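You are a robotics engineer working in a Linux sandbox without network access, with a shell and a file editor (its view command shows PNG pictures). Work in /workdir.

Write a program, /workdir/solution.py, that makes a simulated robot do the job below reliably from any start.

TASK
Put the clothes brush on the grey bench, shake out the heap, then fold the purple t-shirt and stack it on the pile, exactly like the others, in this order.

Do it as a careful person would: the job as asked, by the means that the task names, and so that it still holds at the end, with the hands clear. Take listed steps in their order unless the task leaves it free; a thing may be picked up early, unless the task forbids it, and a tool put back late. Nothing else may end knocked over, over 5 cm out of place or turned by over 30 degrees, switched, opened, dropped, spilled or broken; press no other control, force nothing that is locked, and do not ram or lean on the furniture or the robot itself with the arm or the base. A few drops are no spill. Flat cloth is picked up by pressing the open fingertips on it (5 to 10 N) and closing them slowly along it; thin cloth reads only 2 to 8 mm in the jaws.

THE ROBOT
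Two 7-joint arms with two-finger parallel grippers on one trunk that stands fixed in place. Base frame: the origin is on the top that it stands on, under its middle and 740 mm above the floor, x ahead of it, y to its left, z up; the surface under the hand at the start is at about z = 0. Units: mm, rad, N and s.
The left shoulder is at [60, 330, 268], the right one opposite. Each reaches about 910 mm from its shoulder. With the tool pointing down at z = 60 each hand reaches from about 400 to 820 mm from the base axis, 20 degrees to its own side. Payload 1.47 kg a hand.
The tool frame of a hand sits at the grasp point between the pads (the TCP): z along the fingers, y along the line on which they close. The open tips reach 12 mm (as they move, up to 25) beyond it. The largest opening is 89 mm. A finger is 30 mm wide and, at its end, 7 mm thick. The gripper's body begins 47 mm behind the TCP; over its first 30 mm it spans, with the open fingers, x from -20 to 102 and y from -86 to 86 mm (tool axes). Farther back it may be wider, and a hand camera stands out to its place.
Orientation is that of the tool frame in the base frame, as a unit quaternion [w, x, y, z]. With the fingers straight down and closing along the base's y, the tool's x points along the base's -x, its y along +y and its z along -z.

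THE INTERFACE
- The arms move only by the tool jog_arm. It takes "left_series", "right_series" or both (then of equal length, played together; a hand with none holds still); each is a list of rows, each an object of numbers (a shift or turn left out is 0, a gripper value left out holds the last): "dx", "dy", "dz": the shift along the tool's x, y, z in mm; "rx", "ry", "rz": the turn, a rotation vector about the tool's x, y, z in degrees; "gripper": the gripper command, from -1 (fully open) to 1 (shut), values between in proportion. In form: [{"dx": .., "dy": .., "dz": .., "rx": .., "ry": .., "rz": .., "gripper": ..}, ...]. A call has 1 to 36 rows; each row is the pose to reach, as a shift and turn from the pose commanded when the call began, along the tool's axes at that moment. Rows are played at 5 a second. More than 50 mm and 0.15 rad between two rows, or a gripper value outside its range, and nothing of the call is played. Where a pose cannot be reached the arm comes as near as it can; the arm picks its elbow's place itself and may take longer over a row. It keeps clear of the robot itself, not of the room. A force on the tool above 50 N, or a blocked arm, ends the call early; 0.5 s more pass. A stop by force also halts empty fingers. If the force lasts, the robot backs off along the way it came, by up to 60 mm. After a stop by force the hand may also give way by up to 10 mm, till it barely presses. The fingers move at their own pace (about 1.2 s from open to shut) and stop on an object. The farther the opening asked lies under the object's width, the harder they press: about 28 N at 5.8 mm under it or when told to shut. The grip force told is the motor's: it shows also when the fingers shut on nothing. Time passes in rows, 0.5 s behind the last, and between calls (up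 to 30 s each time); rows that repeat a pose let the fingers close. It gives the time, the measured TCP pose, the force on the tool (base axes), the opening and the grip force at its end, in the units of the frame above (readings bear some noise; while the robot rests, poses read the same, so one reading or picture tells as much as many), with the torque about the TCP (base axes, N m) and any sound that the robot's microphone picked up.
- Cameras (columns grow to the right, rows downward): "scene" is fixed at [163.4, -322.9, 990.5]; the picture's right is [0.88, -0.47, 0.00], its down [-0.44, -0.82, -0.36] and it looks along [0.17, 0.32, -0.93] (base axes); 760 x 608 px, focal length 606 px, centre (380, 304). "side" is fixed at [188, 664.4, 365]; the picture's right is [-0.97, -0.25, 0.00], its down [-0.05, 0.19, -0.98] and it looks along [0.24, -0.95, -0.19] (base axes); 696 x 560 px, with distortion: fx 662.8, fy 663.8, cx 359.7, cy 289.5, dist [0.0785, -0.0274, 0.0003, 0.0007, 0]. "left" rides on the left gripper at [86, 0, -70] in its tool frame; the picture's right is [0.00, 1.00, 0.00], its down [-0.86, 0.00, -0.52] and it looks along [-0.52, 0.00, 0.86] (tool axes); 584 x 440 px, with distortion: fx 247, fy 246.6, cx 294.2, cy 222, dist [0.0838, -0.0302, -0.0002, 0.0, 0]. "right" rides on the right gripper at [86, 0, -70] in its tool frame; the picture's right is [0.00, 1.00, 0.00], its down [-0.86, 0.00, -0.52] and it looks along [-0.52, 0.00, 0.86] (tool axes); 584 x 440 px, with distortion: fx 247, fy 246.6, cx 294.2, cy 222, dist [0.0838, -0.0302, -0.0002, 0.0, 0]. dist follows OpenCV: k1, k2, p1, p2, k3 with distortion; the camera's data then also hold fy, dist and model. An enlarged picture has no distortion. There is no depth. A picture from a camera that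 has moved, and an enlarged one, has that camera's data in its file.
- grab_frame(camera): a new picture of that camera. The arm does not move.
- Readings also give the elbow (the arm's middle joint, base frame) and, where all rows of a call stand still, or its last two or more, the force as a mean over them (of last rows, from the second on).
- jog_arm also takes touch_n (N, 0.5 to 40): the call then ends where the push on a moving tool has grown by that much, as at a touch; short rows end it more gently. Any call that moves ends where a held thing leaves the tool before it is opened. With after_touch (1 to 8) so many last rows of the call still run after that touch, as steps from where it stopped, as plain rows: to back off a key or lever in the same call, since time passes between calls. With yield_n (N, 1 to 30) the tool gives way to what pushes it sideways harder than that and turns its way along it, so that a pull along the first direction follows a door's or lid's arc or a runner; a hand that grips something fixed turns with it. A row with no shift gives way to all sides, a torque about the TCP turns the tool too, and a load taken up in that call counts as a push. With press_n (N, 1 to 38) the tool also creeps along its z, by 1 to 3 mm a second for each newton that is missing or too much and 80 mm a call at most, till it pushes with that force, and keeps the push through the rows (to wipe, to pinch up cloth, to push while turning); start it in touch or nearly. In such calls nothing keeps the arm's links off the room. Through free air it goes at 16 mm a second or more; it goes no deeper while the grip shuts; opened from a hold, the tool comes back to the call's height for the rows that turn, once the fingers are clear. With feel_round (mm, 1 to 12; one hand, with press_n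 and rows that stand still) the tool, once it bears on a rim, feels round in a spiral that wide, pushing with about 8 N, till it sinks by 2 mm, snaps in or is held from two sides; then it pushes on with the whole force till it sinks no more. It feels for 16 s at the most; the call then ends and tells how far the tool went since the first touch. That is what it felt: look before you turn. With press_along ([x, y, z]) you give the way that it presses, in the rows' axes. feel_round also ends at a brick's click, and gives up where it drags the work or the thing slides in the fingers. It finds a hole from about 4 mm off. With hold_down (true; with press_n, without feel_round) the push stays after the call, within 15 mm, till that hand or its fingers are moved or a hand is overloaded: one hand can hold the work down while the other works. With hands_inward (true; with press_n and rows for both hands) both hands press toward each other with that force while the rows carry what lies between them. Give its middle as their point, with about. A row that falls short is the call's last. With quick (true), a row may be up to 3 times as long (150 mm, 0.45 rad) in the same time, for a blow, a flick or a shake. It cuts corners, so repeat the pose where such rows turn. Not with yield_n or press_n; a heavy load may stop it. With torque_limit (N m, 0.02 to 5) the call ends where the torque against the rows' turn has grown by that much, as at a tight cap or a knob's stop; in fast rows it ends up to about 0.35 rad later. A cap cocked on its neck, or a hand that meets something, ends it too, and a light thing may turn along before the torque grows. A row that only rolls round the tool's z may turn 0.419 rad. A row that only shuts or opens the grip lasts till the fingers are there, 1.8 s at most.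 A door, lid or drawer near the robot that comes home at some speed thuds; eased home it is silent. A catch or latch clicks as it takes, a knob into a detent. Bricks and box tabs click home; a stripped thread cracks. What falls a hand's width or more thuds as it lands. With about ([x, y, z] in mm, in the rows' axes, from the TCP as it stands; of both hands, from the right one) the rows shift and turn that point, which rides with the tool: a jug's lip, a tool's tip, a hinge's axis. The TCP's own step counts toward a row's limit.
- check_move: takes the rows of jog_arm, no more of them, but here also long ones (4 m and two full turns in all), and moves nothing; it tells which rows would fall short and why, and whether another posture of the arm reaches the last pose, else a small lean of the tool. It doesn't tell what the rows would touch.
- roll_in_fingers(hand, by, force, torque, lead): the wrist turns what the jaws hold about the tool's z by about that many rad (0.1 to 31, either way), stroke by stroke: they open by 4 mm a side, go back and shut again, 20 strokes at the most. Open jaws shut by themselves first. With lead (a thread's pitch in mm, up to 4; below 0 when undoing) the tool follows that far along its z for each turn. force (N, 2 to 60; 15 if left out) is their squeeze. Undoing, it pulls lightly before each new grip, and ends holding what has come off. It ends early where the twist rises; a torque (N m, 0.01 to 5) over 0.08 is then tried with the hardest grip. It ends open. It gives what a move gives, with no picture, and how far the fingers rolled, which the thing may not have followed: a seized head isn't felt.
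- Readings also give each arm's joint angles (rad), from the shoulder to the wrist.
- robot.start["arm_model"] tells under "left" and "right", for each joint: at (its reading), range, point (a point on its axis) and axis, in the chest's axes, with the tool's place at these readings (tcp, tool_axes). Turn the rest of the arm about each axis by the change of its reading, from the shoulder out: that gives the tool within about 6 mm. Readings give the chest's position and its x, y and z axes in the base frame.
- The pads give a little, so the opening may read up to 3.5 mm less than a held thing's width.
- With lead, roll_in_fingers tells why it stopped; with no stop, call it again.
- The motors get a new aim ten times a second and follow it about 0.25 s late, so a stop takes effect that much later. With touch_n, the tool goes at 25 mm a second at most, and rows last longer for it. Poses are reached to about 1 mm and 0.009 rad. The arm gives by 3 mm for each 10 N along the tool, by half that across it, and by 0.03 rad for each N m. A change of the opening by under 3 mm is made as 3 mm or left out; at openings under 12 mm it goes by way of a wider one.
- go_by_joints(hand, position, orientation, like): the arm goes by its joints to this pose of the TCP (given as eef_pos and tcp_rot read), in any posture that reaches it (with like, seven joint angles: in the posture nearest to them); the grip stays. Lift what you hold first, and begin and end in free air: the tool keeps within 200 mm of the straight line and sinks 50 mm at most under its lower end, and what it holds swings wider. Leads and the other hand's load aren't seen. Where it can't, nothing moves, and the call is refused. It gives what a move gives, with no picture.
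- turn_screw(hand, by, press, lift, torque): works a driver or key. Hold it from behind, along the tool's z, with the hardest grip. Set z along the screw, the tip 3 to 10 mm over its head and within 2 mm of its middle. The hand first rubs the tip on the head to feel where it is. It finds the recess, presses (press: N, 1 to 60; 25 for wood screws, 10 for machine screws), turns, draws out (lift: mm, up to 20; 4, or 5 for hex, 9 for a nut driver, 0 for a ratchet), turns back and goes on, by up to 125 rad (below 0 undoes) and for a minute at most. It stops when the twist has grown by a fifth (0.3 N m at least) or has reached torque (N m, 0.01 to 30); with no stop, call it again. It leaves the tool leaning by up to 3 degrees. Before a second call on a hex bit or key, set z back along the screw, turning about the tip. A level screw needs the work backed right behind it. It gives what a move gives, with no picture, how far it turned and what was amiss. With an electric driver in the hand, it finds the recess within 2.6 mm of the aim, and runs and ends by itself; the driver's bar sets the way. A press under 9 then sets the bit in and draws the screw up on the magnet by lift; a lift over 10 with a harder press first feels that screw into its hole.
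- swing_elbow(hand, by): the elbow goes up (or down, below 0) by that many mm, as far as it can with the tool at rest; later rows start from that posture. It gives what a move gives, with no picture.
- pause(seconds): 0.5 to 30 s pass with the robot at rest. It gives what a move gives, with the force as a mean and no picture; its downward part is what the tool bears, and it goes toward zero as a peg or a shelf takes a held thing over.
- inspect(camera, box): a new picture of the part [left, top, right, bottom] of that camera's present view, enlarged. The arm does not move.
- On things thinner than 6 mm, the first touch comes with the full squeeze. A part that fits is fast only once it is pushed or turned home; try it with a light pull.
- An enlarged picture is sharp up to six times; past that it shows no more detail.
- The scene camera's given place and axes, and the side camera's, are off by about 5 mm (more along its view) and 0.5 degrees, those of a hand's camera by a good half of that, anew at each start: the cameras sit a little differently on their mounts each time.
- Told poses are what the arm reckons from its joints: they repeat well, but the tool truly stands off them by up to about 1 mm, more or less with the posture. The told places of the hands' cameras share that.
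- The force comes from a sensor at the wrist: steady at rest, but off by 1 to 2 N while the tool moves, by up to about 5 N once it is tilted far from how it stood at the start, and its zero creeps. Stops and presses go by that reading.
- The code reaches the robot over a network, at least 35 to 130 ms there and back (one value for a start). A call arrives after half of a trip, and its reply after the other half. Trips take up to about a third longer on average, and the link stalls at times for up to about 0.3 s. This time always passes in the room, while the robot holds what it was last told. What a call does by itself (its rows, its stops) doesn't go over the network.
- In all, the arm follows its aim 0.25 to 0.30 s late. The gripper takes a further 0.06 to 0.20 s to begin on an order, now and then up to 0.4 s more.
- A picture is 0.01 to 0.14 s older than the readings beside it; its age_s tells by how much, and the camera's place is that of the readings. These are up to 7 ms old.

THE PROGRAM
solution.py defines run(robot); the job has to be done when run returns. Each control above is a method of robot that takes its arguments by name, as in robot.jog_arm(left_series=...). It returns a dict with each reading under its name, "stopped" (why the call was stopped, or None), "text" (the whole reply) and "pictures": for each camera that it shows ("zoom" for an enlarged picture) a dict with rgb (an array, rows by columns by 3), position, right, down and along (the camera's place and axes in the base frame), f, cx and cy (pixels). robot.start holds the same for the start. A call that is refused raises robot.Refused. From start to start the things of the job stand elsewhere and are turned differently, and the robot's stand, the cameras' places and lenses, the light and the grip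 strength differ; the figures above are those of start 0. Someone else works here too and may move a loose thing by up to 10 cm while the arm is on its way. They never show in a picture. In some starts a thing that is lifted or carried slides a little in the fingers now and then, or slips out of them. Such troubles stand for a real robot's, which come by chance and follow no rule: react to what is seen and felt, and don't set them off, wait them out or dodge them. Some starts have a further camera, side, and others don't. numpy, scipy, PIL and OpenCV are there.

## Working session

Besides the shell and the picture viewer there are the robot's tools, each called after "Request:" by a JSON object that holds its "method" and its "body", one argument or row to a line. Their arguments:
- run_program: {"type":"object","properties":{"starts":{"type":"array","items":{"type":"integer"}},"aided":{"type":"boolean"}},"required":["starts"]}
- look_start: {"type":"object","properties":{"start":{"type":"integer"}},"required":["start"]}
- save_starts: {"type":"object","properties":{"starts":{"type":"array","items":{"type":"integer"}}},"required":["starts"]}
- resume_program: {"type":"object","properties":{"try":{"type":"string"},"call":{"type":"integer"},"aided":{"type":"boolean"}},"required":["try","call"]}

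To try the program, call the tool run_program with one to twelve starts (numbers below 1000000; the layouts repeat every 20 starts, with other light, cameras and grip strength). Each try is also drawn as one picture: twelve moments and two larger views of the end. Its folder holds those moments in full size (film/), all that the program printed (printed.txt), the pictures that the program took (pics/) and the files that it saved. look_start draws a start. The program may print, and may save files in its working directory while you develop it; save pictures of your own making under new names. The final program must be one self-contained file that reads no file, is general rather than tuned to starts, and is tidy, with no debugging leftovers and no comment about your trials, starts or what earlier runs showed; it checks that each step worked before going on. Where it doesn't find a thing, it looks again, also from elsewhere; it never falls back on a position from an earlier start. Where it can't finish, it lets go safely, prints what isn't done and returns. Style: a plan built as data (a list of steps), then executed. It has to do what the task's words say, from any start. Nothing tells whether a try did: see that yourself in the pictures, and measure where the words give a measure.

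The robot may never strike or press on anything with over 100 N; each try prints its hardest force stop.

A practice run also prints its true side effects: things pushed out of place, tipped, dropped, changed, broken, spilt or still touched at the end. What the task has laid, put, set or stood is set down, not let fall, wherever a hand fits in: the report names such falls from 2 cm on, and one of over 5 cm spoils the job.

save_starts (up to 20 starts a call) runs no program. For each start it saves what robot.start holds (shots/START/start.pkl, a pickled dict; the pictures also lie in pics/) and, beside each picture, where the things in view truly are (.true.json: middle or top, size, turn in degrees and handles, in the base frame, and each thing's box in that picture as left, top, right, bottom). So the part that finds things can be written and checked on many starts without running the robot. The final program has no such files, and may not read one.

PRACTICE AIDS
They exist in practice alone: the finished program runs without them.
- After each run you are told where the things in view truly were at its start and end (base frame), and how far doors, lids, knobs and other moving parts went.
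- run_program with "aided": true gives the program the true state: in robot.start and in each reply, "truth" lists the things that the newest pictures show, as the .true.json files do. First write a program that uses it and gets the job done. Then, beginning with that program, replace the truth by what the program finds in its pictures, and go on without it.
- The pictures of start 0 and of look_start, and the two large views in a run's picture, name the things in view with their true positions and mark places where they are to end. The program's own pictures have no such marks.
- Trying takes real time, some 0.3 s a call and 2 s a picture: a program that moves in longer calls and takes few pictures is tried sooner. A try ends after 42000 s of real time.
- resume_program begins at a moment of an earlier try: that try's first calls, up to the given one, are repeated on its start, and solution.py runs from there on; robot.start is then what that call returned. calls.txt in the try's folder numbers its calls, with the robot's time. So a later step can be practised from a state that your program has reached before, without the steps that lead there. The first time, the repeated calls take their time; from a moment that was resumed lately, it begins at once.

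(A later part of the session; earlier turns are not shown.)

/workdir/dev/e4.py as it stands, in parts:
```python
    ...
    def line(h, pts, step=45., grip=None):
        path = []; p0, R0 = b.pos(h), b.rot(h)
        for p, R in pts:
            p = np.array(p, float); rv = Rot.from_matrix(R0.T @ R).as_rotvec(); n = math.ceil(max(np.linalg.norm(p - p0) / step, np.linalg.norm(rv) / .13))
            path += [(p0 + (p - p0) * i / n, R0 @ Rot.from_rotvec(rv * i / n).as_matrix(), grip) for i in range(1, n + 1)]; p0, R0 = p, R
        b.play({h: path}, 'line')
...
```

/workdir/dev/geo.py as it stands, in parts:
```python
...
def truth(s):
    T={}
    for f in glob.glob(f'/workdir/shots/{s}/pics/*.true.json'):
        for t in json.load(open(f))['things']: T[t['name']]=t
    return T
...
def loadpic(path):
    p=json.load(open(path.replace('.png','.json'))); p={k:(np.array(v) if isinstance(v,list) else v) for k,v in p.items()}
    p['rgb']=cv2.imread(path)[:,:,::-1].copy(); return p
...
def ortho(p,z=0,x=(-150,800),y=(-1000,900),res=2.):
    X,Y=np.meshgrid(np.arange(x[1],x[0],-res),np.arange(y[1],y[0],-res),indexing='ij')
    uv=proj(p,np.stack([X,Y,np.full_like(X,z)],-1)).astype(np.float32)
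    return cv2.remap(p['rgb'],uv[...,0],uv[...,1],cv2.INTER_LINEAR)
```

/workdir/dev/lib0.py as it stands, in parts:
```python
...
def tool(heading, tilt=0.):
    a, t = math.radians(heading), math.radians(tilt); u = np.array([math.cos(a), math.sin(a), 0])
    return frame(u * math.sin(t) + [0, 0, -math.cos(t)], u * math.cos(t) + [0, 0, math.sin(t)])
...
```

```bash
cd /workdir; cat dev/e4.py; cat dev/geo.py; cat dev/kin.py; cat dev/mont.py
```

```text
def thing(r, name): return [t for t in r['truth'] if name in t['name']][0]
def ext(g): return float(np.interp(g, [0, 15, 30, 45, 60, 75, 89], [24.2, 24.7, 24.6, 23.1, 20.6, 16.9, 12.]))
def rays(p, uv):
    uv = np.asarray(uv, float).reshape(-1, 1, 2)
    K = np.array([[p['f'], 0, p['cx']], [0, p.get('fy', p['f']), p['cy']], [0, 0, 1.]])
    n = cv2.undistortPoints(uv, K, np.array(p.get('dist', np.zeros(5)), float))[:, 0]
    return n[:, :1] * p['right'] + n[:, 1:] * p['down'] + p['along']
def purple(p, z=4.):
    L = np.log(cv2.GaussianBlur(p['rgb'].astype(np.float32), (0, 0), 1.0) + 3)
    r, bl = L[..., 0] - L[..., 1], L[..., 2] - L[..., 1]
    m = ((bl > 0.19) & (r > 0.0) & (bl > r + 0.04) & (L[..., 2] > 3.3)).astype(np.uint8)
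    m = cv2.morphologyEx(m, cv2.MORPH_OPEN, np.ones((3, 3), np.uint8))
    n, lab, st, _ = cv2.connectedComponentsWithStats(m)
    if n < 2: return np.zeros((0, 2))
    k = 1 + np.argmax(st[1:, 4]); v, u = np.nonzero(lab == k)
    d = rays(p, np.c_[u, v][::2]); d = d[d[:, 2] < -0.15]
    return (p['position'] + d * ((z - p['position'][2]) / d[:, 2:]))[:, :2]
def tip_of(pts, d):
    d = unit(d); s = pts @ d; tip = pts[s > s.max() - 4].mean(0)
    near = pts[np.linalg.norm(pts - tip, axis=1) < 60]
    return tip, unit(near.mean(0) - tip)
def radial(h, p): return math.degrees(math.atan2(p[1] - SG[h] * 330, p[0] - 60))
def pick_heading(h, p, axis_deg):
    r = radial(h, p); return r + (axis_deg - r + 90) % 180 - 90
def run(robot):
    b = Bot(robot); S = robot.start
    style = {114: 'A', 104: 'B', 140: 'C', 145: 'A', 119: 'D', 77: 'B', 131: 'A', 250: 'B', 49: 'C', 266: 'D', 168: 'D', 169: 'D', 105: 'C'}[round(S['left_eef_pos'][1])]
    log('style', style)
    cx, cy = thing(S, 'bench')['top'][:2]
    fast = dict(step=95., astep=0.25, kw=dict(quick=True))
    for h in ('left', 'right'):
        b.last = robot.go_by_joints(hand=h, position=[380., SG[h] * 330., 350.], orientation=R2q(tool(0)), like=[0, -0.2, 0, 1.9, 0, 1.4, 0]); b.log('joints')
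    b.move(left=([380, 330, 350], tool(0, 25)), right=([380, -330, 350], tool(0, 25)))
    T = {t['name']: t for r in (S, robot.grab_frame(camera='left'), robot.grab_frame(camera='right')) for t in r['truth']}
    br, tr, pl, heap = T['clothes brush'], T['laundry tray'], T['folded pink t-shirt'], T['purple t-shirt']
    c = np.array(br['centre'])
    b.move(right=([c[0], c[1], 200], tool(br['yaw'])), grip=gap(75))
    b.move(right=[c[0], c[1], 72], step=30); b.grip(1, 'right')
    b.move(right=[c[0], c[1], 130], step=30)
    b.move(right=([cx + 230, cy - 560, 130], tool(0))); b.move(right=[cx + 230, cy - 560, 28.5], step=25)
    b.grip(gap(70), 'right'); b.move(right=b.pos('right') + [0, 0, 250])
    h = 'right'
    yaw = (tr['yaw'] + 90) % 180 - 90; a = math.radians(yaw); side = np.array([-math.sin(a), math.cos(a), 0]) * SG[h]
    g = np.array(tr['centre']) * [1, 1, 0] + side * 110
    if np.hypot(g[0] - 60, g[1] + 330) > 690:
        h = 'left'; side = -side; g = g + side * 220; b.move(right=[300, cy - 520, 330])
    else: b.move(left=([200, 600, 350], tool(50)))
    b.move(**{h: (g + [0, 0, 280], tool(yaw))}, grip=gap(45))
    b.move(**{h: g + [0, 0, 38]}, step=35); b.grip(1, h)
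    b.move(**{h: g + [0, 0, 270]}, step=35)
    yaw = pl['yaw'] + 90; a = math.radians(yaw); side = np.array([-math.sin(a), math.cos(a), 0]) * SG[h]
    g = np.array(pl['centre']) * [1, 1, 0] + side * 110 + [0, -40, 0]
    b.move(**{h: (g + [0, 0, 270], tool(yaw))}); b.move(**{h: g + [0, 0, 95]}, step=35)
    b.move(**{h: g + [0, 0, 70]}, step=3, kw=dict(touch_n=3.)); b.grip(gap(45), h); b.move(**{h: g + [0, 0, 260]})
    RR = ([300, max(cy - 350, -450), 330], tool(0, 20))
    b.move(right=RR, left=([330, 330, 330], tool(0)), grip=-1)

    def pinch(h, p, axis):
        g0 = {'A': 60, 'B': 60, 'C': 80, 'D': 45}[style]
        R = tool(pick_heading(h, p, math.degrees(math.atan2(axis[1], axis[0]))))
        b.move(**{h: ([*p, 75], R)}, grip=gap(g0), **fast)
        P = lambda g, c=0.8: np.array([*p, ext(g) + c])
        down_ = [(P(g0, c), R, gap(g0)) for c in (25, 10, 3)]
        n = math.ceil(g0 / 11)
        if style == 'B':
            b.play({h: down_}, 'down')
            b.play({h: [(b.pos(h), R, gap(g0 * (1 - i / n))) for i in (0, 0, *range(1, n + 1), n)]}, 'pinch', press_n=6.)
        else:
            b.play({h: down_ + [(P(g0), R, gap(g0))] + [(P(g0 * (1 - max(0, i - .7) / n)), R, gap(g0 * (1 - i / n))) for i in range(1, n + 1)] + [(P(0, 1.5), R, 1.), (P(0, 2), R, 1.)]}, 'pinch')
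        b.play({h: [(np.array([*p, z]), R, 1.) for z in (32, 45, 80)]}, 'lift')
        return b.last[h + '_finger_gap'] > 0.7
    def pick_tip(h, guess, d):
        for k in range(2):
            hd = radial(h, guess); u = np.array([math.cos(math.radians(hd)), math.sin(math.radians(hd))])
            q = guess - u * 90 + unit(d) * 30
            b.move(**{h: ([*q, 250], tool(hd, 15))}, grip=gap(75), **fast)
            tip, into = tip_of(purple(b.pic(h)), d); log('tip', tip.round(), into.round(2))
            if pinch(h, tip + into * (25 + 12 * k), into): return tip
            guess = tip
        raise SystemExit
    def hang(z, y, tilt):
        p = [min(cx - 10, 270), y, z]; R = tool(radial('left', p), tilt)
        b.move(left=([p[0], p[1], z * .55], tool(radial('left', p), tilt * .3)), **fast)
        b.move(left=(p, R), **fast)
        b.play({'left': [(np.array(p) + [0, 0, dz], R, None) for dz in (-110, -110, 0, 0, 0)]}, 'shake', quick=True)
        b.pic('side'); return np.array(p)
    def line(h, pts, step=45., grip=None):
        path = []; p0, R0 = b.pos(h), b.rot(h)
        for p, R in pts:
            p = np.array(p, float); rv = Rot.from_matrix(R0.T @ R).as_rotvec(); n = math.ceil(max(np.linalg.norm(p - p0) / step, np.linalg.norm(rv) / .13))
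            path += [(p0 + (p - p0) * i / n, R0 @ Rot.from_rotvec(rv * i / n).as_matrix(), grip) for i in range(1, n + 1)]; p0, R0 = p, R
        b.play({h: path}, 'line')
    c = heap['centre']; yt = max(cy + 90, -60); X = 330
    b.move(left=([c[0], c[1], 230], tool(-30)), **fast); b.move(left=[c[0], c[1], heap['top_z'] - 40], step=45)
    b.play({'left': [(b.pos('left') + [0, 0, .3 * i], b.rot('left'), gap(max(0, 89 - 14 * i))) for i in range(1, 10)]}, 'close')
    p = hang(700, yt - 30, 60)
    line('left', [([X, yt + 400, 220], tool(0, 15)), ([X, yt + 440, 70], tool(0))])
    b.grip(gap(70), 'left'); b.move(left=b.pos('left') + [0, 0, 200], **fast); b.pic('scene')
    guess = np.array([X - 30, yt + 150.])
    for cycle in range(3):
        pick_tip('left', guess, [0, -1])
        p = hang(900, yt, 88)
        line('left', [([X, yt + 340, 540], tool(0, 45))])
        b.move(right=([280, yt - 130, 250], tool(50, 15)), grip=gap(75), **fast)
        pts = purple(b.pic('right')); b.pic('side')
        tip, into = tip_of(pts, [0, -1]); L = np.linalg.norm(tip - b.pos('left')[:2]) + 540; log('rope', L, tip)
        if L > 830 or cycle == 1: break
        b.move(right=RR, **fast)
        line('left', [([X, yt + 440, 250], tool(0, 15)), ([X, yt + 440, 70], tool(0))])
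        b.grip(gap(70), 'left'); b.move(left=b.pos('left') + [0, 0, 200], **fast); guess = tip
    if not pinch('right', tip + into * 25, into): pick_tip('right', tip, [0, -1])
    yc = cy + 315; X0 = min(cx - 20, 260)
    def both(x, z, w, tilt, **kw): b.move(**{h: ([x, yc + SG[h] * w / 2, z], tool(0, tilt)) for h in SG}, **kw)
    def stretch(w0):
        both(X0, 620, w0, 50, **fast)
        b.move(**{h: b.pos(h) + [0, SG[h] * 120, 0] for h in SG}, step=5, kw=dict(touch_n=2.5))
        w = b.pos('left')[1] - b.pos('right')[1]; log('WIDTH', w); b.pic('scene'); b.pic('side'); return w
    w = stretch(min(L, 900) - 170)
    both(X0 - 40, 580, w - 15, 50); both(X0 + 280, 200, w - 15, 25)
    r = robot.grab_frame(camera='scene'); C = np.array(thing(r, 'purple')['own_corners']); log(C.tolist()); b.pic('side')
    held = {h: int(np.argmin(np.linalg.norm(C - b.pos(h), axis=1))) for h in SG}; log('held', held)
    hs = [h for h in SG if held[h] >= 2]
    if len(hs) != 1: return
    h = hs[0]; s1 = C[5 - held[h]]
    b.move(**{h: ([X0 + 300, b.pos(h)[1] * .8 + yc * .2, 70], tool(0, 0))}); b.grip(gap(70), h); b.move(**{h: b.pos(h) + [0, 0, 200]}, **fast)
    pick_tip(h, s1[:2], [-1, 0])
    w = stretch(520)
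    both(X0 - 60, 620, w - 10, 50); both(cx + 300, 130, w - 10, 20); both(cx + 335, 40, w - 10, 20); b.pic('scene'); b.pic('side')
    b.grip(gap(50), 'left', 'right')
    b.move(**{h: ([330, yc + SG[h] * 300, 380], tool(0, 25)) for h in SG}, grip=-1, **fast)
    for cam in ('scene', 'left', 'right', 'side'): b.pic(cam)
import json,glob,pickle,numpy as np,cv2
def truth(s):
    T={}
    for f in glob.glob(f'/workdir/shots/{s}/pics/*.true.json'):
        for t in json.load(open(f))['things']: T[t['name']]=t
    return T
def start(s): return pickle.load(open(f'/workdir/shots/{s}/start.pkl','rb'))
def loadpic(path):
    p=json.load(open(path.replace('.png','.json'))); p={k:(np.array(v) if isinstance(v,list) else v) for k,v in p.items()}
    p['rgb']=cv2.imread(path)[:,:,::-1].copy(); return p
def rays(p,uv):
    uv=np.asarray(uv,float).reshape(-1,2)
    K=np.array([[p['f'],0,p['cx']],[0,p.get('fy',p['f']),p['cy']],[0,0,1.]])
    n=cv2.undistortPoints(uv[:,None],K,np.array(p.get('dist',np.zeros(5)),float))[:,0]
    return n[:,:1]*p['right']+n[:,1:]*p['down']+p['along']
def proj(p,X):
    d=np.asarray(X,float)-p['position']; z=d@p['along']; x=d@p['right']/z; y=d@p['down']/z
    if 'dist' in p:
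        k1,k2,p1,p2,_=p['dist']; r2=np.minimum(x*x+y*y,2.6); g=1+k1*r2+k2*r2*r2
        x,y=x*g+2*p1*x*y+p2*(r2+2*x*x),y*g+p1*(r2+2*y*y)+2*p2*x*y
    return np.stack([x*p['f']+p['cx'],y*p.get('fy',p['f'])+p['cy']],-1)
def ortho(p,z=0,x=(-150,800),y=(-1000,900),res=2.):
    X,Y=np.meshgrid(np.arange(x[1],x[0],-res),np.arange(y[1],y[0],-res),indexing='ij')
    uv=proj(p,np.stack([X,Y,np.full_like(X,z)],-1)).astype(np.float32)
    return cv2.remap(p['rgb'],uv[...,0],uv[...,1],cv2.INTER_LINEAR)
class Arm:
    def __init__(s, model, chest):
        s.at = np.array(model['at']); s.range = np.array(model['range'])
        s.pt = np.array(model['point']) + chest; s.ax = np.array([unit(a) for a in model['axis']])
        s.tcp = np.array(model['tcp']) + chest
        s.R0 = Rot.from_matrix(np.array(model['tool_axes']).T).as_matrix()
    def fk(s, q):
        R, t = np.eye(3), np.zeros(3); P = np.empty((7, 3)); A = np.empty((7, 3))
        M = Rot.from_rotvec(s.ax * (np.asarray(q) - s.at)[:, None]).as_matrix()
        for i in range(7):
            P[i] = R @ s.pt[i] + t; A[i] = R @ s.ax[i]
            R = R @ M[i]; t = P[i] - R @ s.pt[i]
        return R @ s.tcp + t, R @ s.R0, P, A
    def ik(s, p, R, q, n=30):
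        q = np.array(q, float)
        for _ in range(n):
            c, C, P, A = s.fk(q)
            e = np.r_[(p - c) / 300., Rot.from_matrix(R @ C.T).as_rotvec()]
            if np.abs(e).max() < 1e-3: break
            J = np.vstack([np.cross(A, c - P).T / 300., A.T])
            d = J.T @ np.linalg.solve(J @ J.T + 1e-3 * np.eye(6), e)
            q = np.clip(q + d * min(1, .3 / np.abs(d).max()), s.range[:, 0], s.range[:, 1])
        return q, np.abs(e).max()
import sys
from PIL import Image, ImageDraw
def mont(files, out, cols=3, w=584):
    ims=[Image.open(f).convert('RGB') for f in files]
    ims=[i.resize((w,int(i.height*w/i.width)),Image.LANCZOS) for i in ims]
    h=max(i.height for i in ims); rows=(len(ims)+cols-1)//cols
    M=Image.new('RGB',(w*cols,h*rows))
    for k,i in enumerate(ims):
        M.paste(i,(w*(k%cols),h*(k//cols)))
        ImageDraw.Draw(M).text((w*(k%cols)+3,h*(k//cols)+3),'/'.join(files[k].split('/')[-3::2]),fill=(255,255,0))
    M.save(out)
if __name__=='__main__':
    mont(sys.argv[3:], '/tmp/m.png', int(sys.argv[1]), int(sys.argv[2]))
```

```bash
cd /workdir; ls runs/006_start3/pics/*.png; ls runs/006_start3; python3 dev/mont.py 3 584 runs/006_start3/pics/{046_scene,048_left,057_side,061_right,090_scene,094_scene,100_left,108_scene,113_scene,117_scene,118_left,119_right}.png
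```

```text
runs/006_start3/pics/000_left.png
runs/006_start3/pics/000_right.png
runs/006_start3/pics/000_scene.png
runs/006_start3/pics/000_side.png
runs/006_start3/pics/005_left.png
runs/006_start3/pics/006_right.png
runs/006_start3/pics/041_side.png
runs/006_start3/pics/046_scene.png
runs/006_start3/pics/048_left.png
runs/006_start3/pics/057_side.png
runs/006_start3/pics/061_right.png
runs/006_start3/pics/062_side.png
runs/006_start3/pics/069_left.png
runs/006_start3/pics/078_side.png
runs/006_start3/pics/081_right.png
runs/006_start3/pics/082_side.png
runs/006_start3/pics/090_scene.png
runs/006_start3/pics/091_side.png
runs/006_start3/pics/094_scene.png
runs/006_start3/pics/095_side.png
runs/006_start3/pics/100_left.png
runs/006_start3/pics/108_scene.png
runs/006_start3/pics/109_side.png
runs/006_start3/pics/113_scene.png
runs/006_start3/pics/114_side.png
runs/006_start3/pics/117_scene.png
runs/006_start3/pics/118_left.png
runs/006_start3/pics/119_right.png
runs/006_start3/pics/120_side.png
calls.txt
film
film.png
log.txt
pics
printed.txt
solution.py
```

View /tmp/m.png

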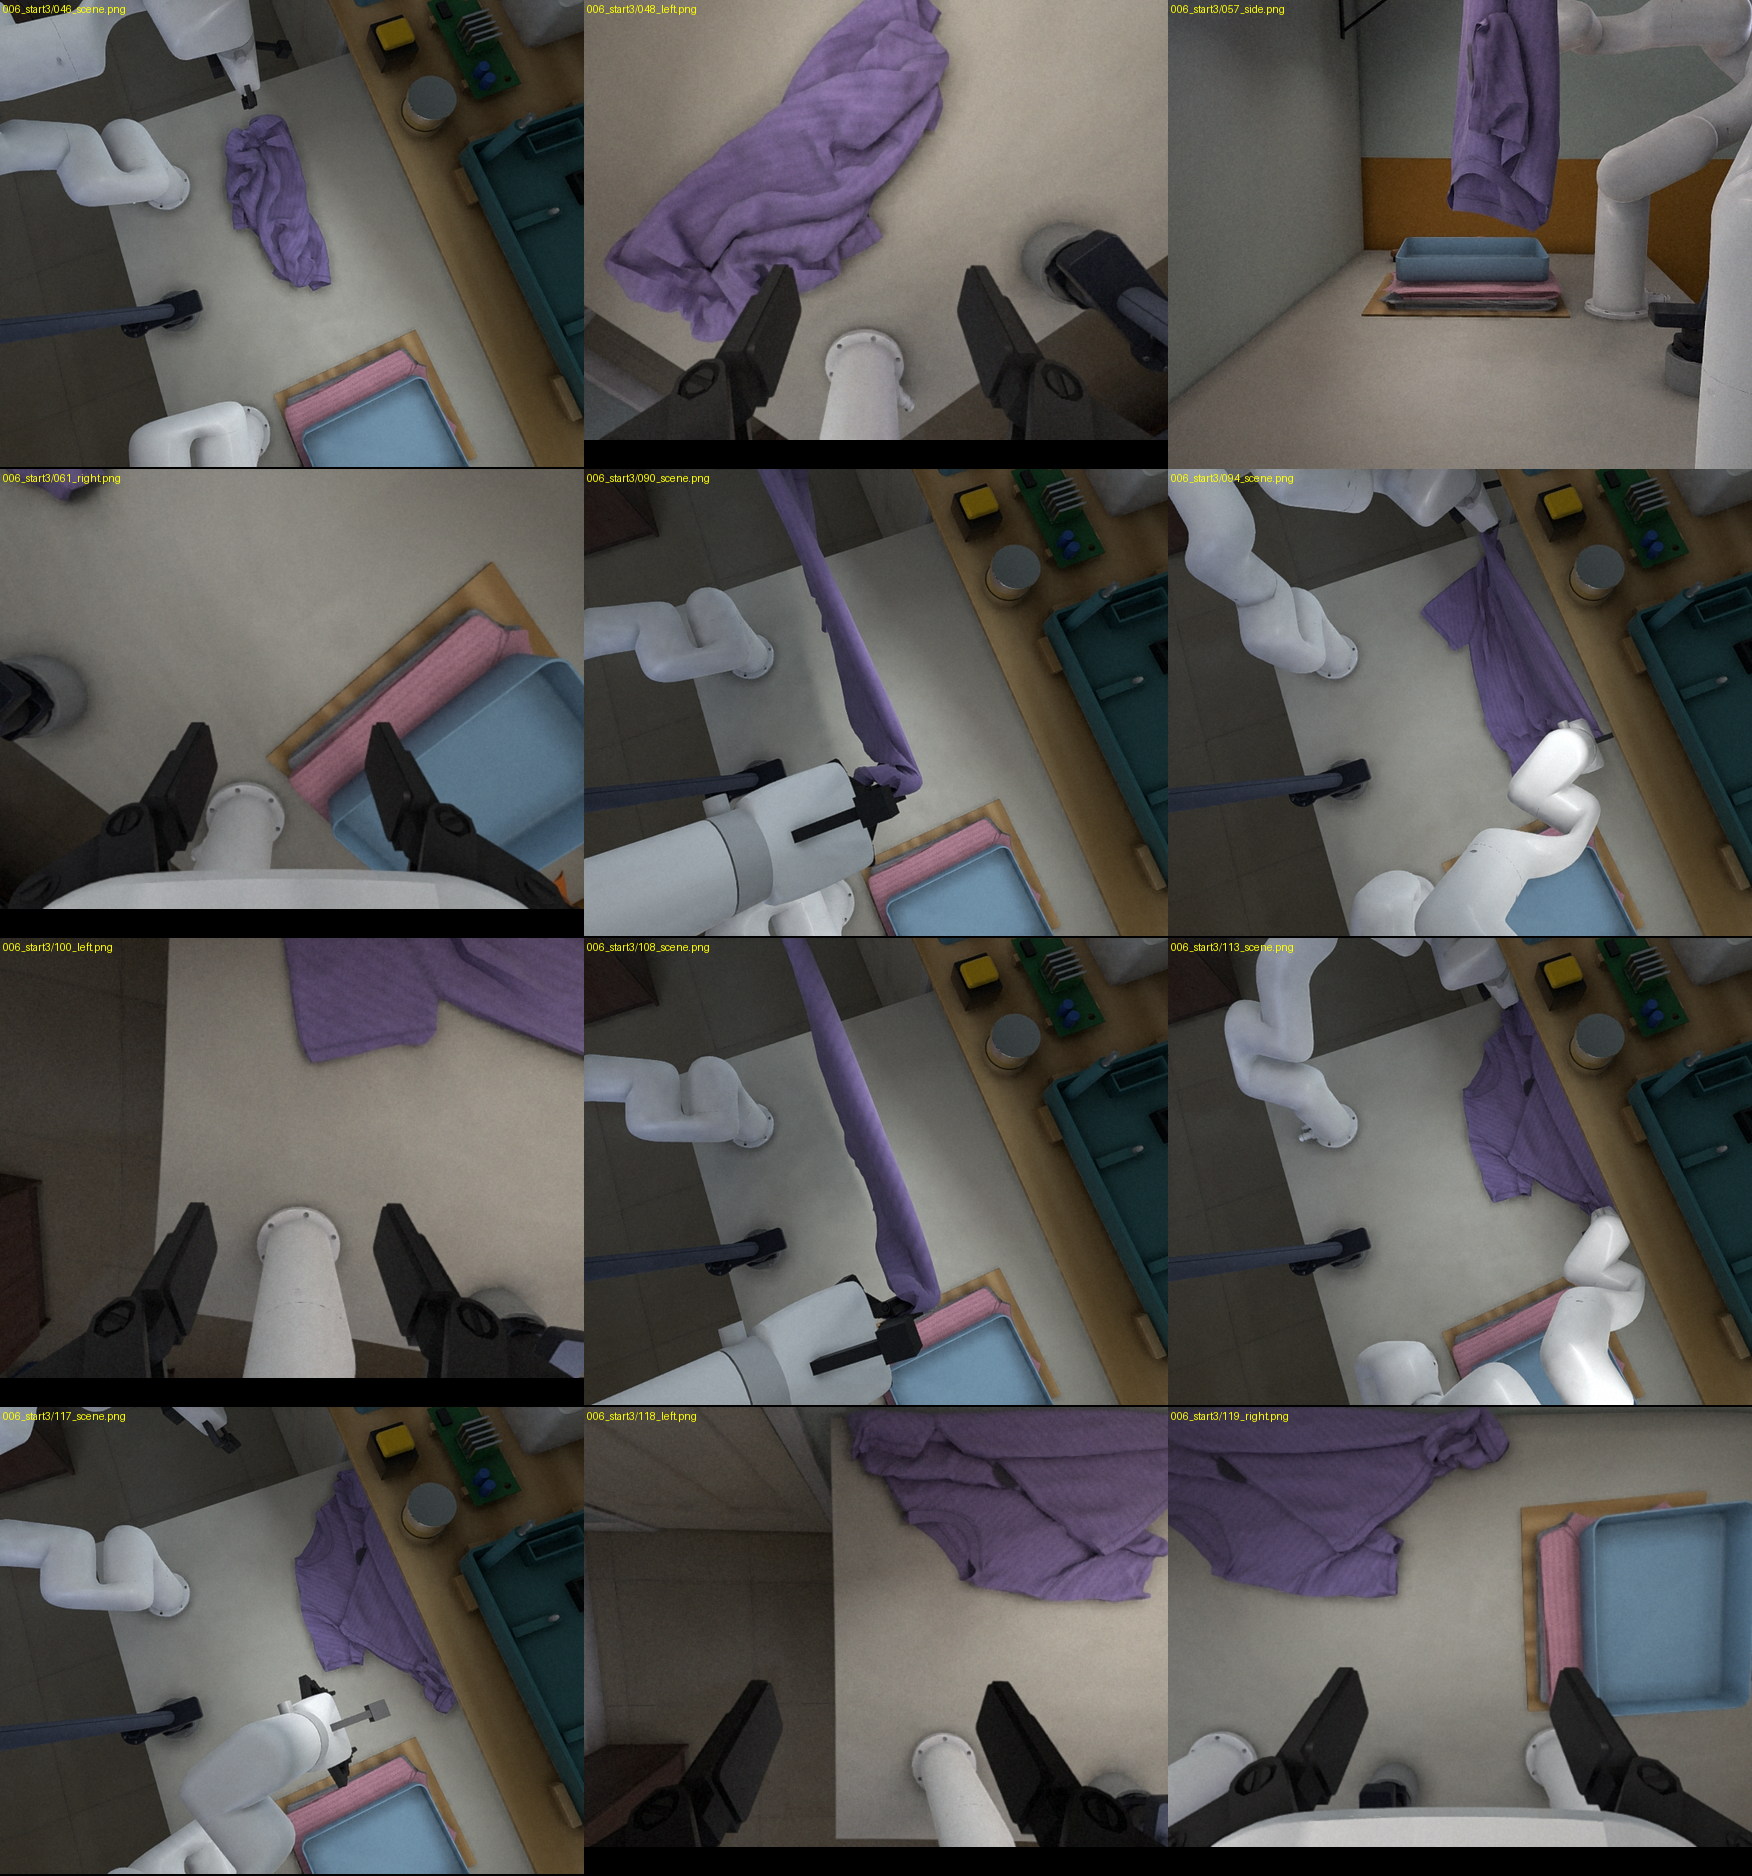

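```bash
cd /workdir; ls runs/006_start7/pics/*.png runs/006_start6/pics/*.png | tr '\n' ' '; python3 dev/mont.py 3 584 runs/006_start18/pics/{094_scene,113_scene,117_scene}.png runs/006_start7/pics/{093_scene,097_scene}.png runs/006_start6/pics/{089_scene,093_scene}.png runs/006_start3/pics/{091_side,109_side}.png
```

```text
runs/006_start6/pics/000_left.png runs/006_start6/pics/000_right.png runs/006_start6/pics/000_scene.png runs/006_start6/pics/000_side.png runs/006_start6/pics/005_left.png runs/006_start6/pics/006_right.png runs/006_start6/pics/041_side.png runs/006_start6/pics/046_scene.png runs/006_start6/pics/048_left.png runs/006_start6/pics/057_side.png runs/006_start6/pics/060_right.png runs/006_start6/pics/061_side.png runs/006_start6/pics/069_left.png runs/006_start6/pics/077_side.png runs/006_start6/pics/081_right.png runs/006_start6/pics/082_side.png runs/006_start6/pics/089_scene.png runs/006_start6/pics/090_side.png runs/006_start6/pics/093_scene.png runs/006_start6/pics/094_side.png runs/006_start6/pics/099_right.png runs/006_start7/pics/000_left.png runs/006_start7/pics/000_right.png runs/006_start7/pics/000_scene.png runs/006_start7/pics/000_side.png runs/006_start7/pics/005_left.png runs/006_start7/pics/006_right.png runs/006_start7/pics/041_side.png runs/006_start7/pics/046_scene.png runs/006_start7/pics/048_left.png runs/006_start7/pics/058_side.png runs/006_start7/pics/061_right.png runs/006_start7/pics/062_side.png runs/006_start7/pics/070_left.png runs/006_start7/pics/080_side.png runs/006_start7/pics/083_right.png runs/006_start7/pics/084_side.png runs/006_start7/pics/093_scene.png runs/006_start7/pics/094_side.png runs/006_start7/pics/097_scene.png runs/006_start7/pics/098_side.png 
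```

View /tmp/m.png

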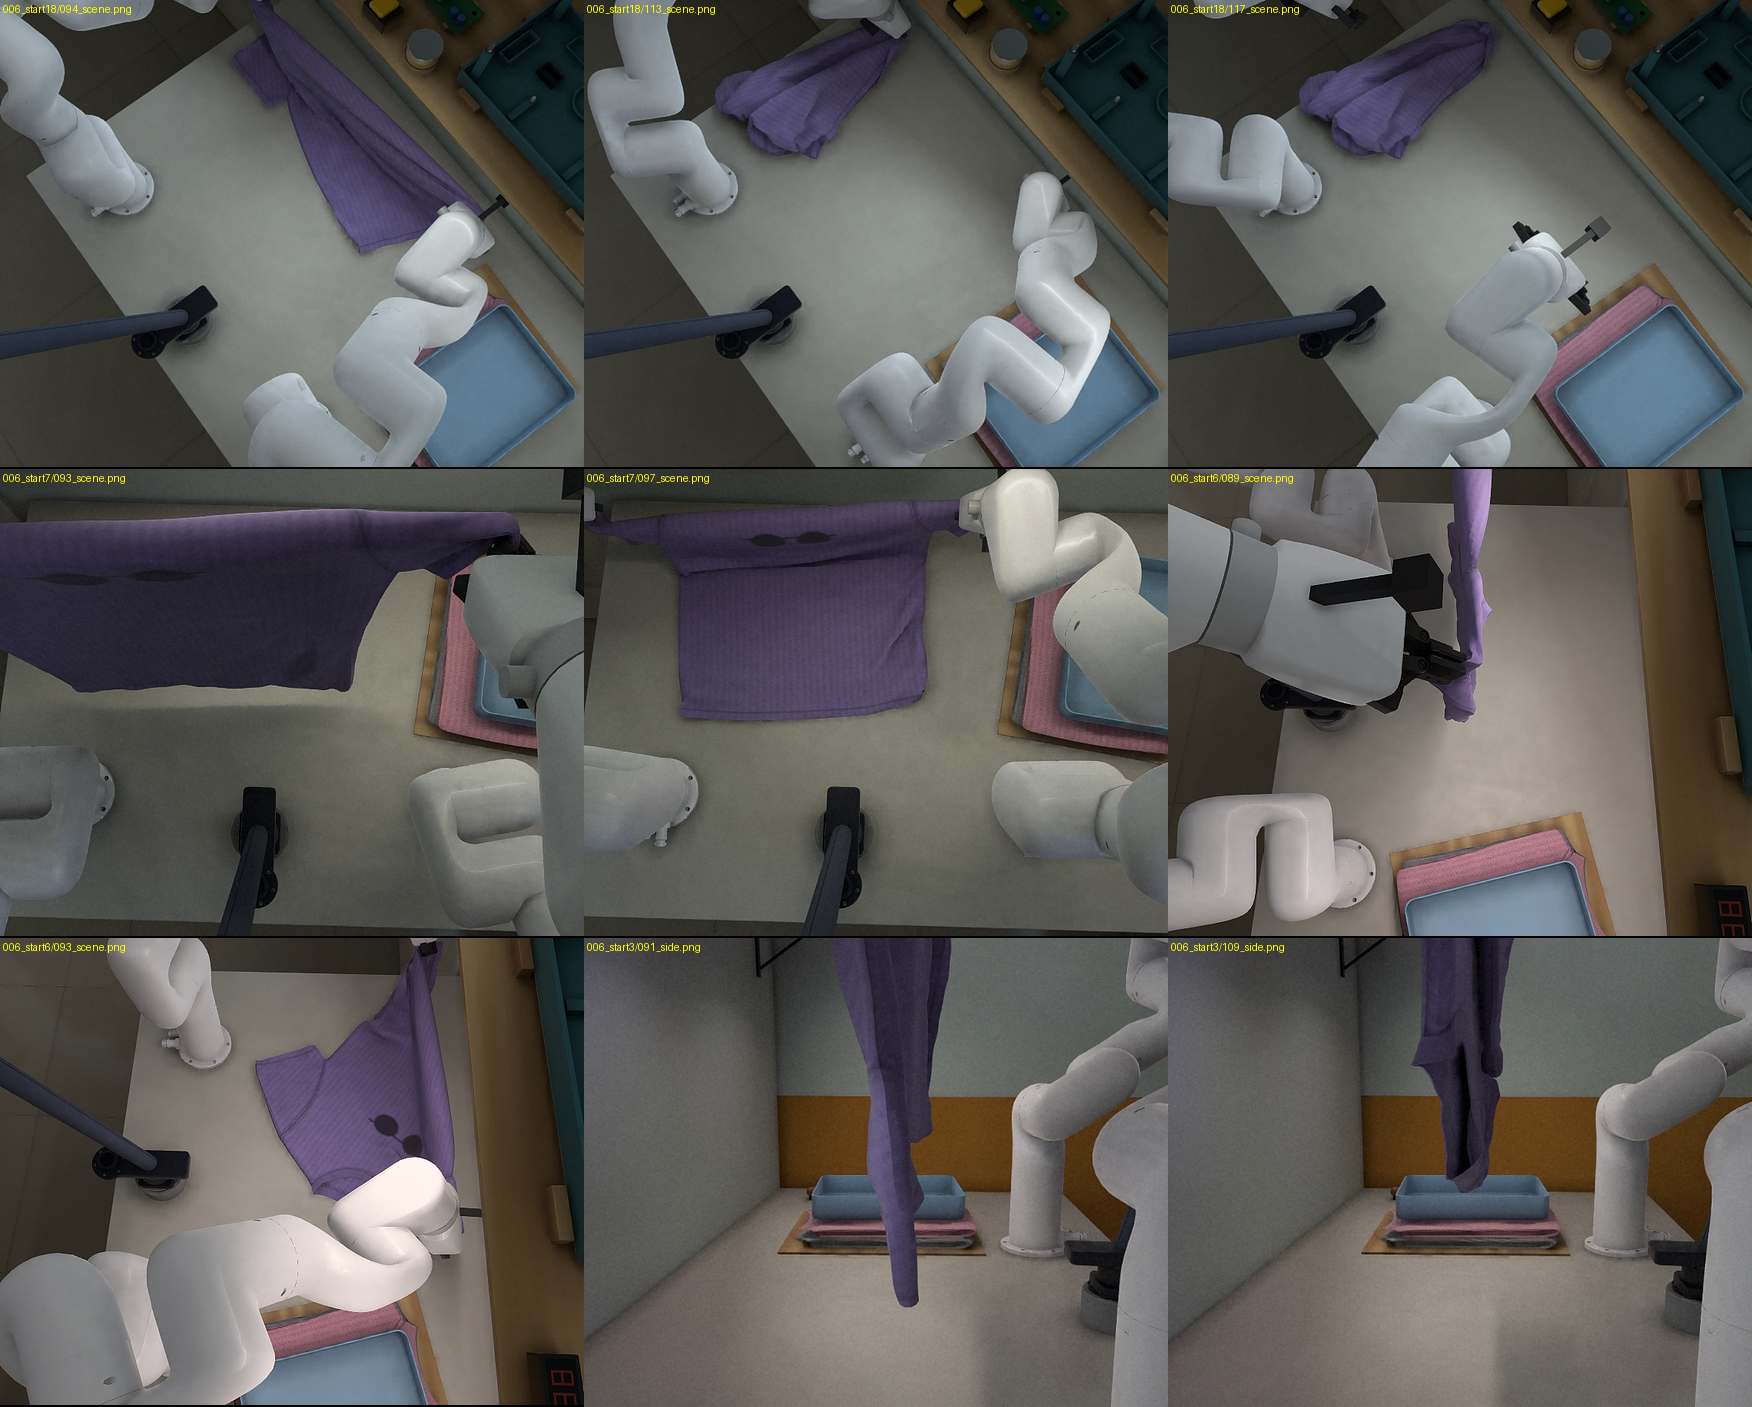

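```bash
cd /workdir; cat > /tmp/a.py <<'E'
import sys; sys.path.insert(0,'dev')
from geo import *
def grid(im,x,y,res):
    im=im.copy()
    for X in range(-1000,1000,100):
        r=int((x[1]-X)/res)
        if 0<=r<im.shape[0]: cv2.line(im,(0,r),(im.shape[1],r),(255,255,0),1); cv2.putText(im,str(X),(2,r-2),0,.4,(255,255,0))
        c=int((y[1]-X)/res)
        if 0<=c<im.shape[1]: cv2.line(im,(c,0),(c,im.shape[0]),(255,255,0),1); cv2.putText(im,str(X),(c+2,12),0,.4,(255,255,0))
    return im
o=[]
for f in ['runs/006_start7/pics/097_scene.png','runs/006_start6/pics/093_scene.png']:
    p=loadpic(f); x=(50,750); y=(-300,600)
    o.append(grid(np.clip(ortho(p,3,x,y,1.)*1.4,0,255).astype(np.uint8),x,y,1.))
cv2.imwrite('/tmp/m.png',np.hstack(o)[:,:,::-1])
E
python3 /tmp/a.py; tail -22 runs/006_start7/log.txt | cut -c1-260; tail -16 runs/006_start6/log.txt | cut -c1-260
```

```text
[3318s clk 140.0] move stop=None | l [233.2, -59.7, 899.6] F[-0.4, -0.3, -1.5] gap 4.7 g20.0 | r [300.8, -450.8, 327.7] F[0.4, 0.5, -0.4] gap 74.7 g0.1
[3360s clk 141.9] shake stop=None | l [235.1, -59.1, 901.0] F[0.0, -0.3, -1.5] gap 4.7 g20.4 | r [300.8, -450.8, 327.7] F[0.4, 0.6, -0.3] gap 74.7 g0.1
pic side ([[320.0, -119.0, 355.0], [323.0, -120.0, 129.0], [213.0, -123.0, 203.0], [242.0, -79.0, 901.0]], [235.0, -172.0, 538.0], 0.08)
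[3446s clk 145.2] line stop=None | l [329.7, 279.8, 538.8] F[-0.1, 0.2, -0.7] gap 4.3 g20.8 | r [300.8, -450.8, 327.7] F[0.4, 0.5, -0.2] gap 74.7 g0.2
[3483s clk 146.8] move stop=None | l [329.7, 279.4, 539.3] F[0.0, 0.0, -0.8] gap 4.3 g21.2 | r [280.1, -189.4, 249.6] F[0.3, 0.5, -0.2] gap 74.7 g0.0
pic right ([[394.0, 184.0, 30.0], [371.0, 28.0, 2.0], [249.0, 67.0, 7.0], [346.0, 278.0, 524.0]], [384.0, 214.0, 165.0], 0.15)
pic side ([[394.0, 184.0, 30.0], [371.0, 28.0, 2.0], [249.0, 67.0, 7.0], [346.0, 278.0, 524.0]], [383.0, 217.0, 164.0], 0.15)
rope 781.8284104101796 [225.79724005  61.03059611]
[3519s clk 148.4] move stop=None | l [329.7, 279.3, 539.2] F[0.1, 0.1, -0.6] gap 4.3 g21.0 | r [234.6, 85.1, 76.2] F[0.1, 0.5, 0.3] gap 60.1 g0.0
[3542s clk 149.6] down stop=None | l [329.8, 279.3, 539.0] F[0.3, 0.0, -0.8] gap 4.3 g20.7 | r [232.9, 85.3, 23.9] F[0.0, 0.2, 1.3] gap 60.1 g0.3
[3621s clk 153.8] pinch stop=None | l [329.8, 279.3, 538.9] F[0.0, 0.1, -0.5] gap 4.3 g21.0 | r [233.5, 86.7, 26.7] F[-0.8, 0.6, 5.7] gap 4.7 g20.5
[3644s clk 155.1] lift stop=None | l [329.9, 279.3, 538.8] F[0.0, 0.0, -0.9] gap 4.3 g21.2 | r [233.1, 83.4, 76.7] F[0.0, 0.4, 0.0] gap 4.3 g20.2
[3695s clk 157.9] move stop=None | l [225.0, 418.8, 620.7] F[0.3, -0.8, -0.6] gap 4.3 g21.2 | r [224.4, -193.8, 620.3] F[0.2, 2.0, -1.7] gap 4.3 g20.7
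[3734s clk 160.1] move stop=stopped in row 8 (right hand): the force on the tool changed by as much as was asked; the commanded pose now lies on the row's line, as far along as the tool got | l [225.1, 447.7, 620.9] F[0.2, -2.6, -0.4] gap 4.3 g20.9 | r [225.0,
WIDTH 671.4
pic scene ([[237.0, 319.0, 104.0], [246.0, -146.0, 129.0], [234.0, -225.0, 590.0], [242.0, 447.0, 608.0]], [264.0, 104.0, 487.0], 0.11)
pic side ([[234.0, 312.0, 102.0], [247.0, -144.0, 131.0], [234.0, -225.0, 590.0], [242.0, 447.0, 608.0]], [264.0, 104.0, 488.0], 0.11)
[3760s clk 161.3] move stop=None | l [185.7, 440.2, 579.4] F[0.0, -1.9, -0.6] gap 4.3 g20.8 | r [185.0, -216.1, 579.9] F[0.1, 2.9, -1.9] gap 4.7 g20.4
[3810s clk 164.4] move stop=None | l [503.2, 440.3, 199.2] F[-0.3, -1.4, 0.0] gap 4.3 g20.7 | r [503.8, -217.1, 200.6] F[0.1, 2.3, -0.7] gap 4.3 g20.5
[[201.0, 300.0, 4.0], [263.0, -130.0, 12.0], [500.0, -219.0, 171.0], [514.0, 439.0, 180.0]]
pic side ([[201.0, 300.0, 4.0], [263.0, -130.0, 12.0], [500.0, -218.0, 170.0], [514.0, 439.0, 180.0]], [523.0, 104.0, 48.0], 0.47)
held {'left': 3, 'right': 2}
[3663s clk 151.1] move stop=stopped in row 7 (right hand): the force on the tool changed by as much as was asked; the commanded pose now lies on the row's line, as far along as the tool got | l [259.2, 465.9, 620.4] F[0.2, -2.6, -1.1] gap 5.6 g20.9 | r [260.6,
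WIDTH 605.7
pic scene ([[298.0, 325.0, 407.0], [320.0, 466.0, 518.0], [250.0, 267.0, 72.0], [269.0, -144.0, 574.0]], [291.0, -55.0, 247.0], 0.11)
pic side ([[299.0, 323.0, 409.0], [321.0, 468.0, 518.0], [251.0, 267.0, 76.0], [269.0, -144.0, 574.0]], [292.0, -54.0, 249.0], 0.12)
[3682s clk 152.2] move stop=None | l [220.7, 457.7, 579.5] F[0.1, -1.9, -1.1] gap 5.6 g21.1 | r [220.8, -133.4, 580.1] F[0.3, 1.8, -1.1] gap 3.6 g25.7
[3730s clk 155.4] move stop=None | l [538.9, 458.2, 200.0] F[0.0, -1.6, -0.6] gap 5.6 g20.5 | r [540.3, -134.1, 200.5] F[0.0, 2.0, -0.1] gap 3.6 g25.1
[[529.0, 332.0, 2.0], [571.0, 465.0, 85.0], [186.0, 262.0, 3.0], [528.0, -136.0, 155.0]]
pic side ([[529.0, 332.0, 2.0], [573.0, 465.0, 85.0], [186.0, 262.0, 3.0], [528.0, -136.0, 155.0]], [393.0, -50.0, 2.0], 0.46)
held {'left': 1, 'right': 3}
[3756s clk 157.0] move stop=None | l [539.7, 459.1, 200.5] F[-0.2, -0.4, -1.0] gap 5.6 g20.7 | r [560.4, -74.1, 70.7] F[0.4, 0.7, 0.0] gap 3.2 g24.2
[3783s clk 158.8] grip stop=None | l [539.7, 459.1, 200.4] F[0.0, -0.2, -0.9] gap 5.6 g20.5 | r [559.9, -74.7, 70.2] F[-0.1, 0.0, -0.2] gap 70.4 g0.1
[3803s clk 160.1] move stop=None | l [539.7, 459.1, 200.4] F[-0.2, -0.4, -0.9] gap 5.6 g20.2 | r [560.0, -75.9, 271.5] F[-0.2, 0.0, 0.0] gap 70.4 g0.0
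[3831s clk 162.0] move stop=None | l [539.5, 459.3, 200.4] F[0.0, -0.2, -0.8] gap 5.6 g20.3 | r [135.6, 174.7, 249.9] F[0.1, 0.6, -0.1] gap 75.2 g0.0
pic right ([[522.0, 348.0, 1.0], [570.0, 471.0, 85.0], [186.0, 262.0, 3.0], [539.0, -82.0, 38.0]], [394.0, -51.0, 2.0], 0.49)
tip [185. 273.] [ 0.95 -0.32]
[3849s clk 163.4] move stop=None | l [539.4, 458.8, 200.2] F[-0.1, -0.3, -0.8] gap 5.6 g20.6 | r [185.4, 232.9, 134.7] F[0.7, -0.1, -0.1] gap 45.2 g0.0
```

View /tmp/m.png

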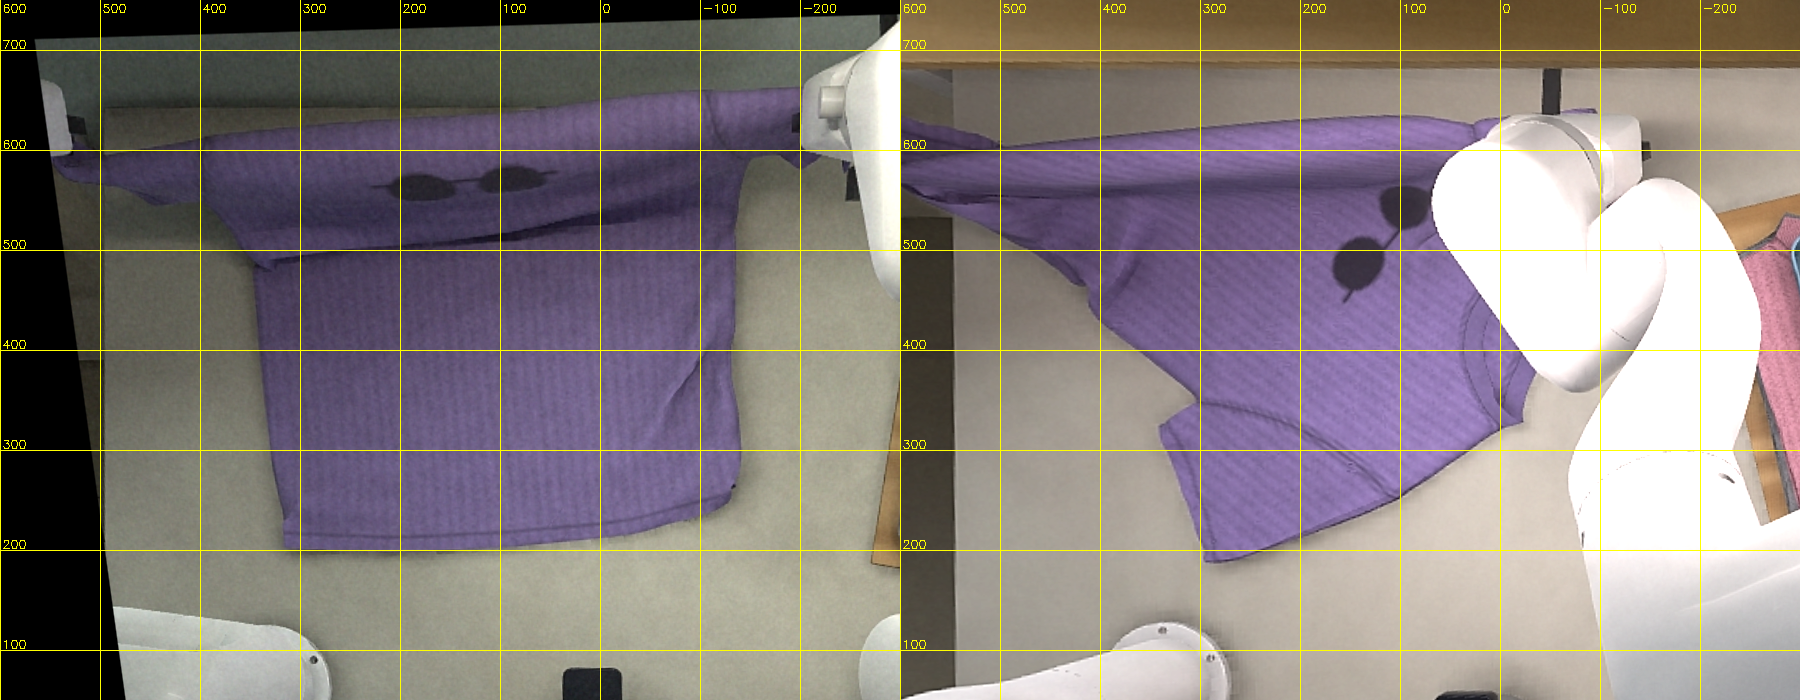

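```bash
cd /workdir
cat > /tmp/a.py <<'E'
import sys; sys.path.insert(0,'dev')
from geo import *
for s in range(20):
    T=truth(s); b=[t for n,t in T.items() if 'bench' in n][0]['top']; pl=T['folded pink t-shirt']; tr=T.get('laundry tray'); h=T['purple t-shirt']
    c=np.array(pl['centre'][:2]); yaw=pl['yaw']; a=np.radians((yaw+90+90)%180-90)
    u=np.array([np.cos(a),np.sin(a)]); v=np.array([-u[1],u[0]])
    fl=c+186*u+128*v; nl=c-186*u+128*v; fr=c+186*u-128*v; nr=c-186*u-128*v
    d=lambda p,z,sg=1: np.linalg.norm([p[0]-60,p[1]-330*sg,z-268])
    print(s,'bench',b[:2],'pile',c.round(),round(np.degrees(a)),'L far %.0f near %.0f | R far %.0f near xy %.0f'%(d(fl,420),d(nl,70),d(fr,420,-1),np.linalg.norm(nr-[60,-330])),'tray',np.round(tr['centre'][:2]) if tr else None,round(tr['yaw']) if tr else None,'heap',np.round(h['centre'][:2]), [n for n in T if 'basket' in n and 0])
print([ (n,t.get('centre',t.get('top')),t.get('size')) for n,t in truth(1).items()])
E
python3 /tmp/a.py
```

```text
0 bench [345.0, -253.0] pile [ 363. -523.] -2 L far 895 near 755 | R far 604 near xy 334 tray [478. 282.] -161 heap [337. -20.] []
1 bench [345.0, -253.0] pile [ 409. -484.] -4 L far 899 near 723 | R far 621 near xy 310 tray [401. 203.] 177 heap [353. -65.] []
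2 bench [345.0, -203.0] pile [ 412. -468.] 17 L far 807 near 769 | R far 622 near xy 379 tray [402. 306.] -153 heap [353. -15.] []
3 bench [295.0, -153.0] pile [ 354. -423.] 5 L far 783 near 679 | R far 553 near xy 265 tray [343. 330.] 168 heap [302.  59.] []
4 bench [295.0, 147.0] pile [376. -88.] 11 L far 560 near 398 | R far 565 near xy 177 tray [181. 650.] -156 heap [287. 356.] []
5 bench [295.0, 147.0] pile [ 390. -108.] 21 L far 544 near 447 | R far 595 near xy 205 tray [196. 656.] 177 heap [302. 359.] []
6 bench [295.0, -153.0] pile [ 368. -406.] 15 L far 740 near 696 | R far 563 near xy 296 tray [443. 338.] 171 heap [303.  34.] []
7 bench [245.0, -203.0] pile [ 345. -465.] -8 L far 861 near 683 | R far 556 near xy 250 tray [372. 302.] 164 heap [252.   9.] []
8 bench [345.0, -3.0] pile [ 420. -256.] 10 L far 691 near 553 | R far 586 near xy 216 tray [259. 565.] 176 heap [336. 230.] []
9 bench [295.0, 147.0] pile [328. -90.] -2 L far 568 near 358 | R far 486 near xy 142 tray [194. 644.] -177 heap [303. 358.] []
10 bench [295.0, -203.0] pile [ 378. -433.] -13 L far 874 near 650 | R far 563 near xy 215 tray [318. 335.] 175 heap [303. -16.] []
11 bench [295.0, 147.0] pile [320. -99.] 4 L far 545 near 377 | R far 493 near xy 123 tray [203. 674.] -171 heap [303. 334.] []
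12 bench [295.0, -303.0] pile [ 335. -578.] 6 L far 896 near 828 | R far 611 near xy 408 tray [325. 215.] 166 heap [287. -70.] []
13 bench [345.0, -103.0] pile [ 384. -348.] 19 L far 692 near 657 | R far 568 near xy 275 tray [367. 392.] -169 heap [353.  85.] []
14 bench [295.0, -253.0] pile [ 393. -494.] 16 L far 820 near 787 | R far 615 near xy 388 tray None None heap [303. -66.] []
15 bench [295.0, -103.0] pile [ 345. -354.] 9 L far 710 near 624 | R far 526 near xy 217 tray [418. 451.] -168 heap [303.  84.] []
16 bench [295.0, 147.0] pile [321. -76.] -11 L far 585 near 331 | R far 455 near xy 173 tray None None heap [288. 356.] []
17 bench [345.0, -153.0] pile [ 397. -402.] -14 L far 866 near 625 | R far 564 near xy 197 tray [409. 368.] 153 heap [353.  35.] []
18 bench [295.0, -203.0] pile [ 380. -445.] -2 L far 843 near 685 | R far 580 near xy 270 tray [437. 322.] -172 heap [302.   9.] []
19 bench [345.0, -303.0] pile [ 351. -557.] -12 L far 956 near 762 | R far 612 near xy 324 tray [423. 168.] -171 heap [338. -94.] []
[('clothes brush', [396.0, -383.0, 59.0], [126.0, 42.0, 30.0]), ('grey bench', [345.0, -253.0, 0.0], [1380.0, 780.0]), ('purple t-shirt', [353.0, -65.0, 44.0], None), ('laundry tray', [401.0, 203.0, 25.0], [310.0, 230.0, 50.0]), ('folded pink t-shirt', [409.0, -484.0, 34.0], [286.0, 372.0, 20.0]), ('folded grey t-shirt', [426.0, -486.0, 14.0], [286.0, 372.0, 20.0]), ('shirt board', [416.0, -480.0, 3.0], [320.0, 390.0, 5.0])]
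```

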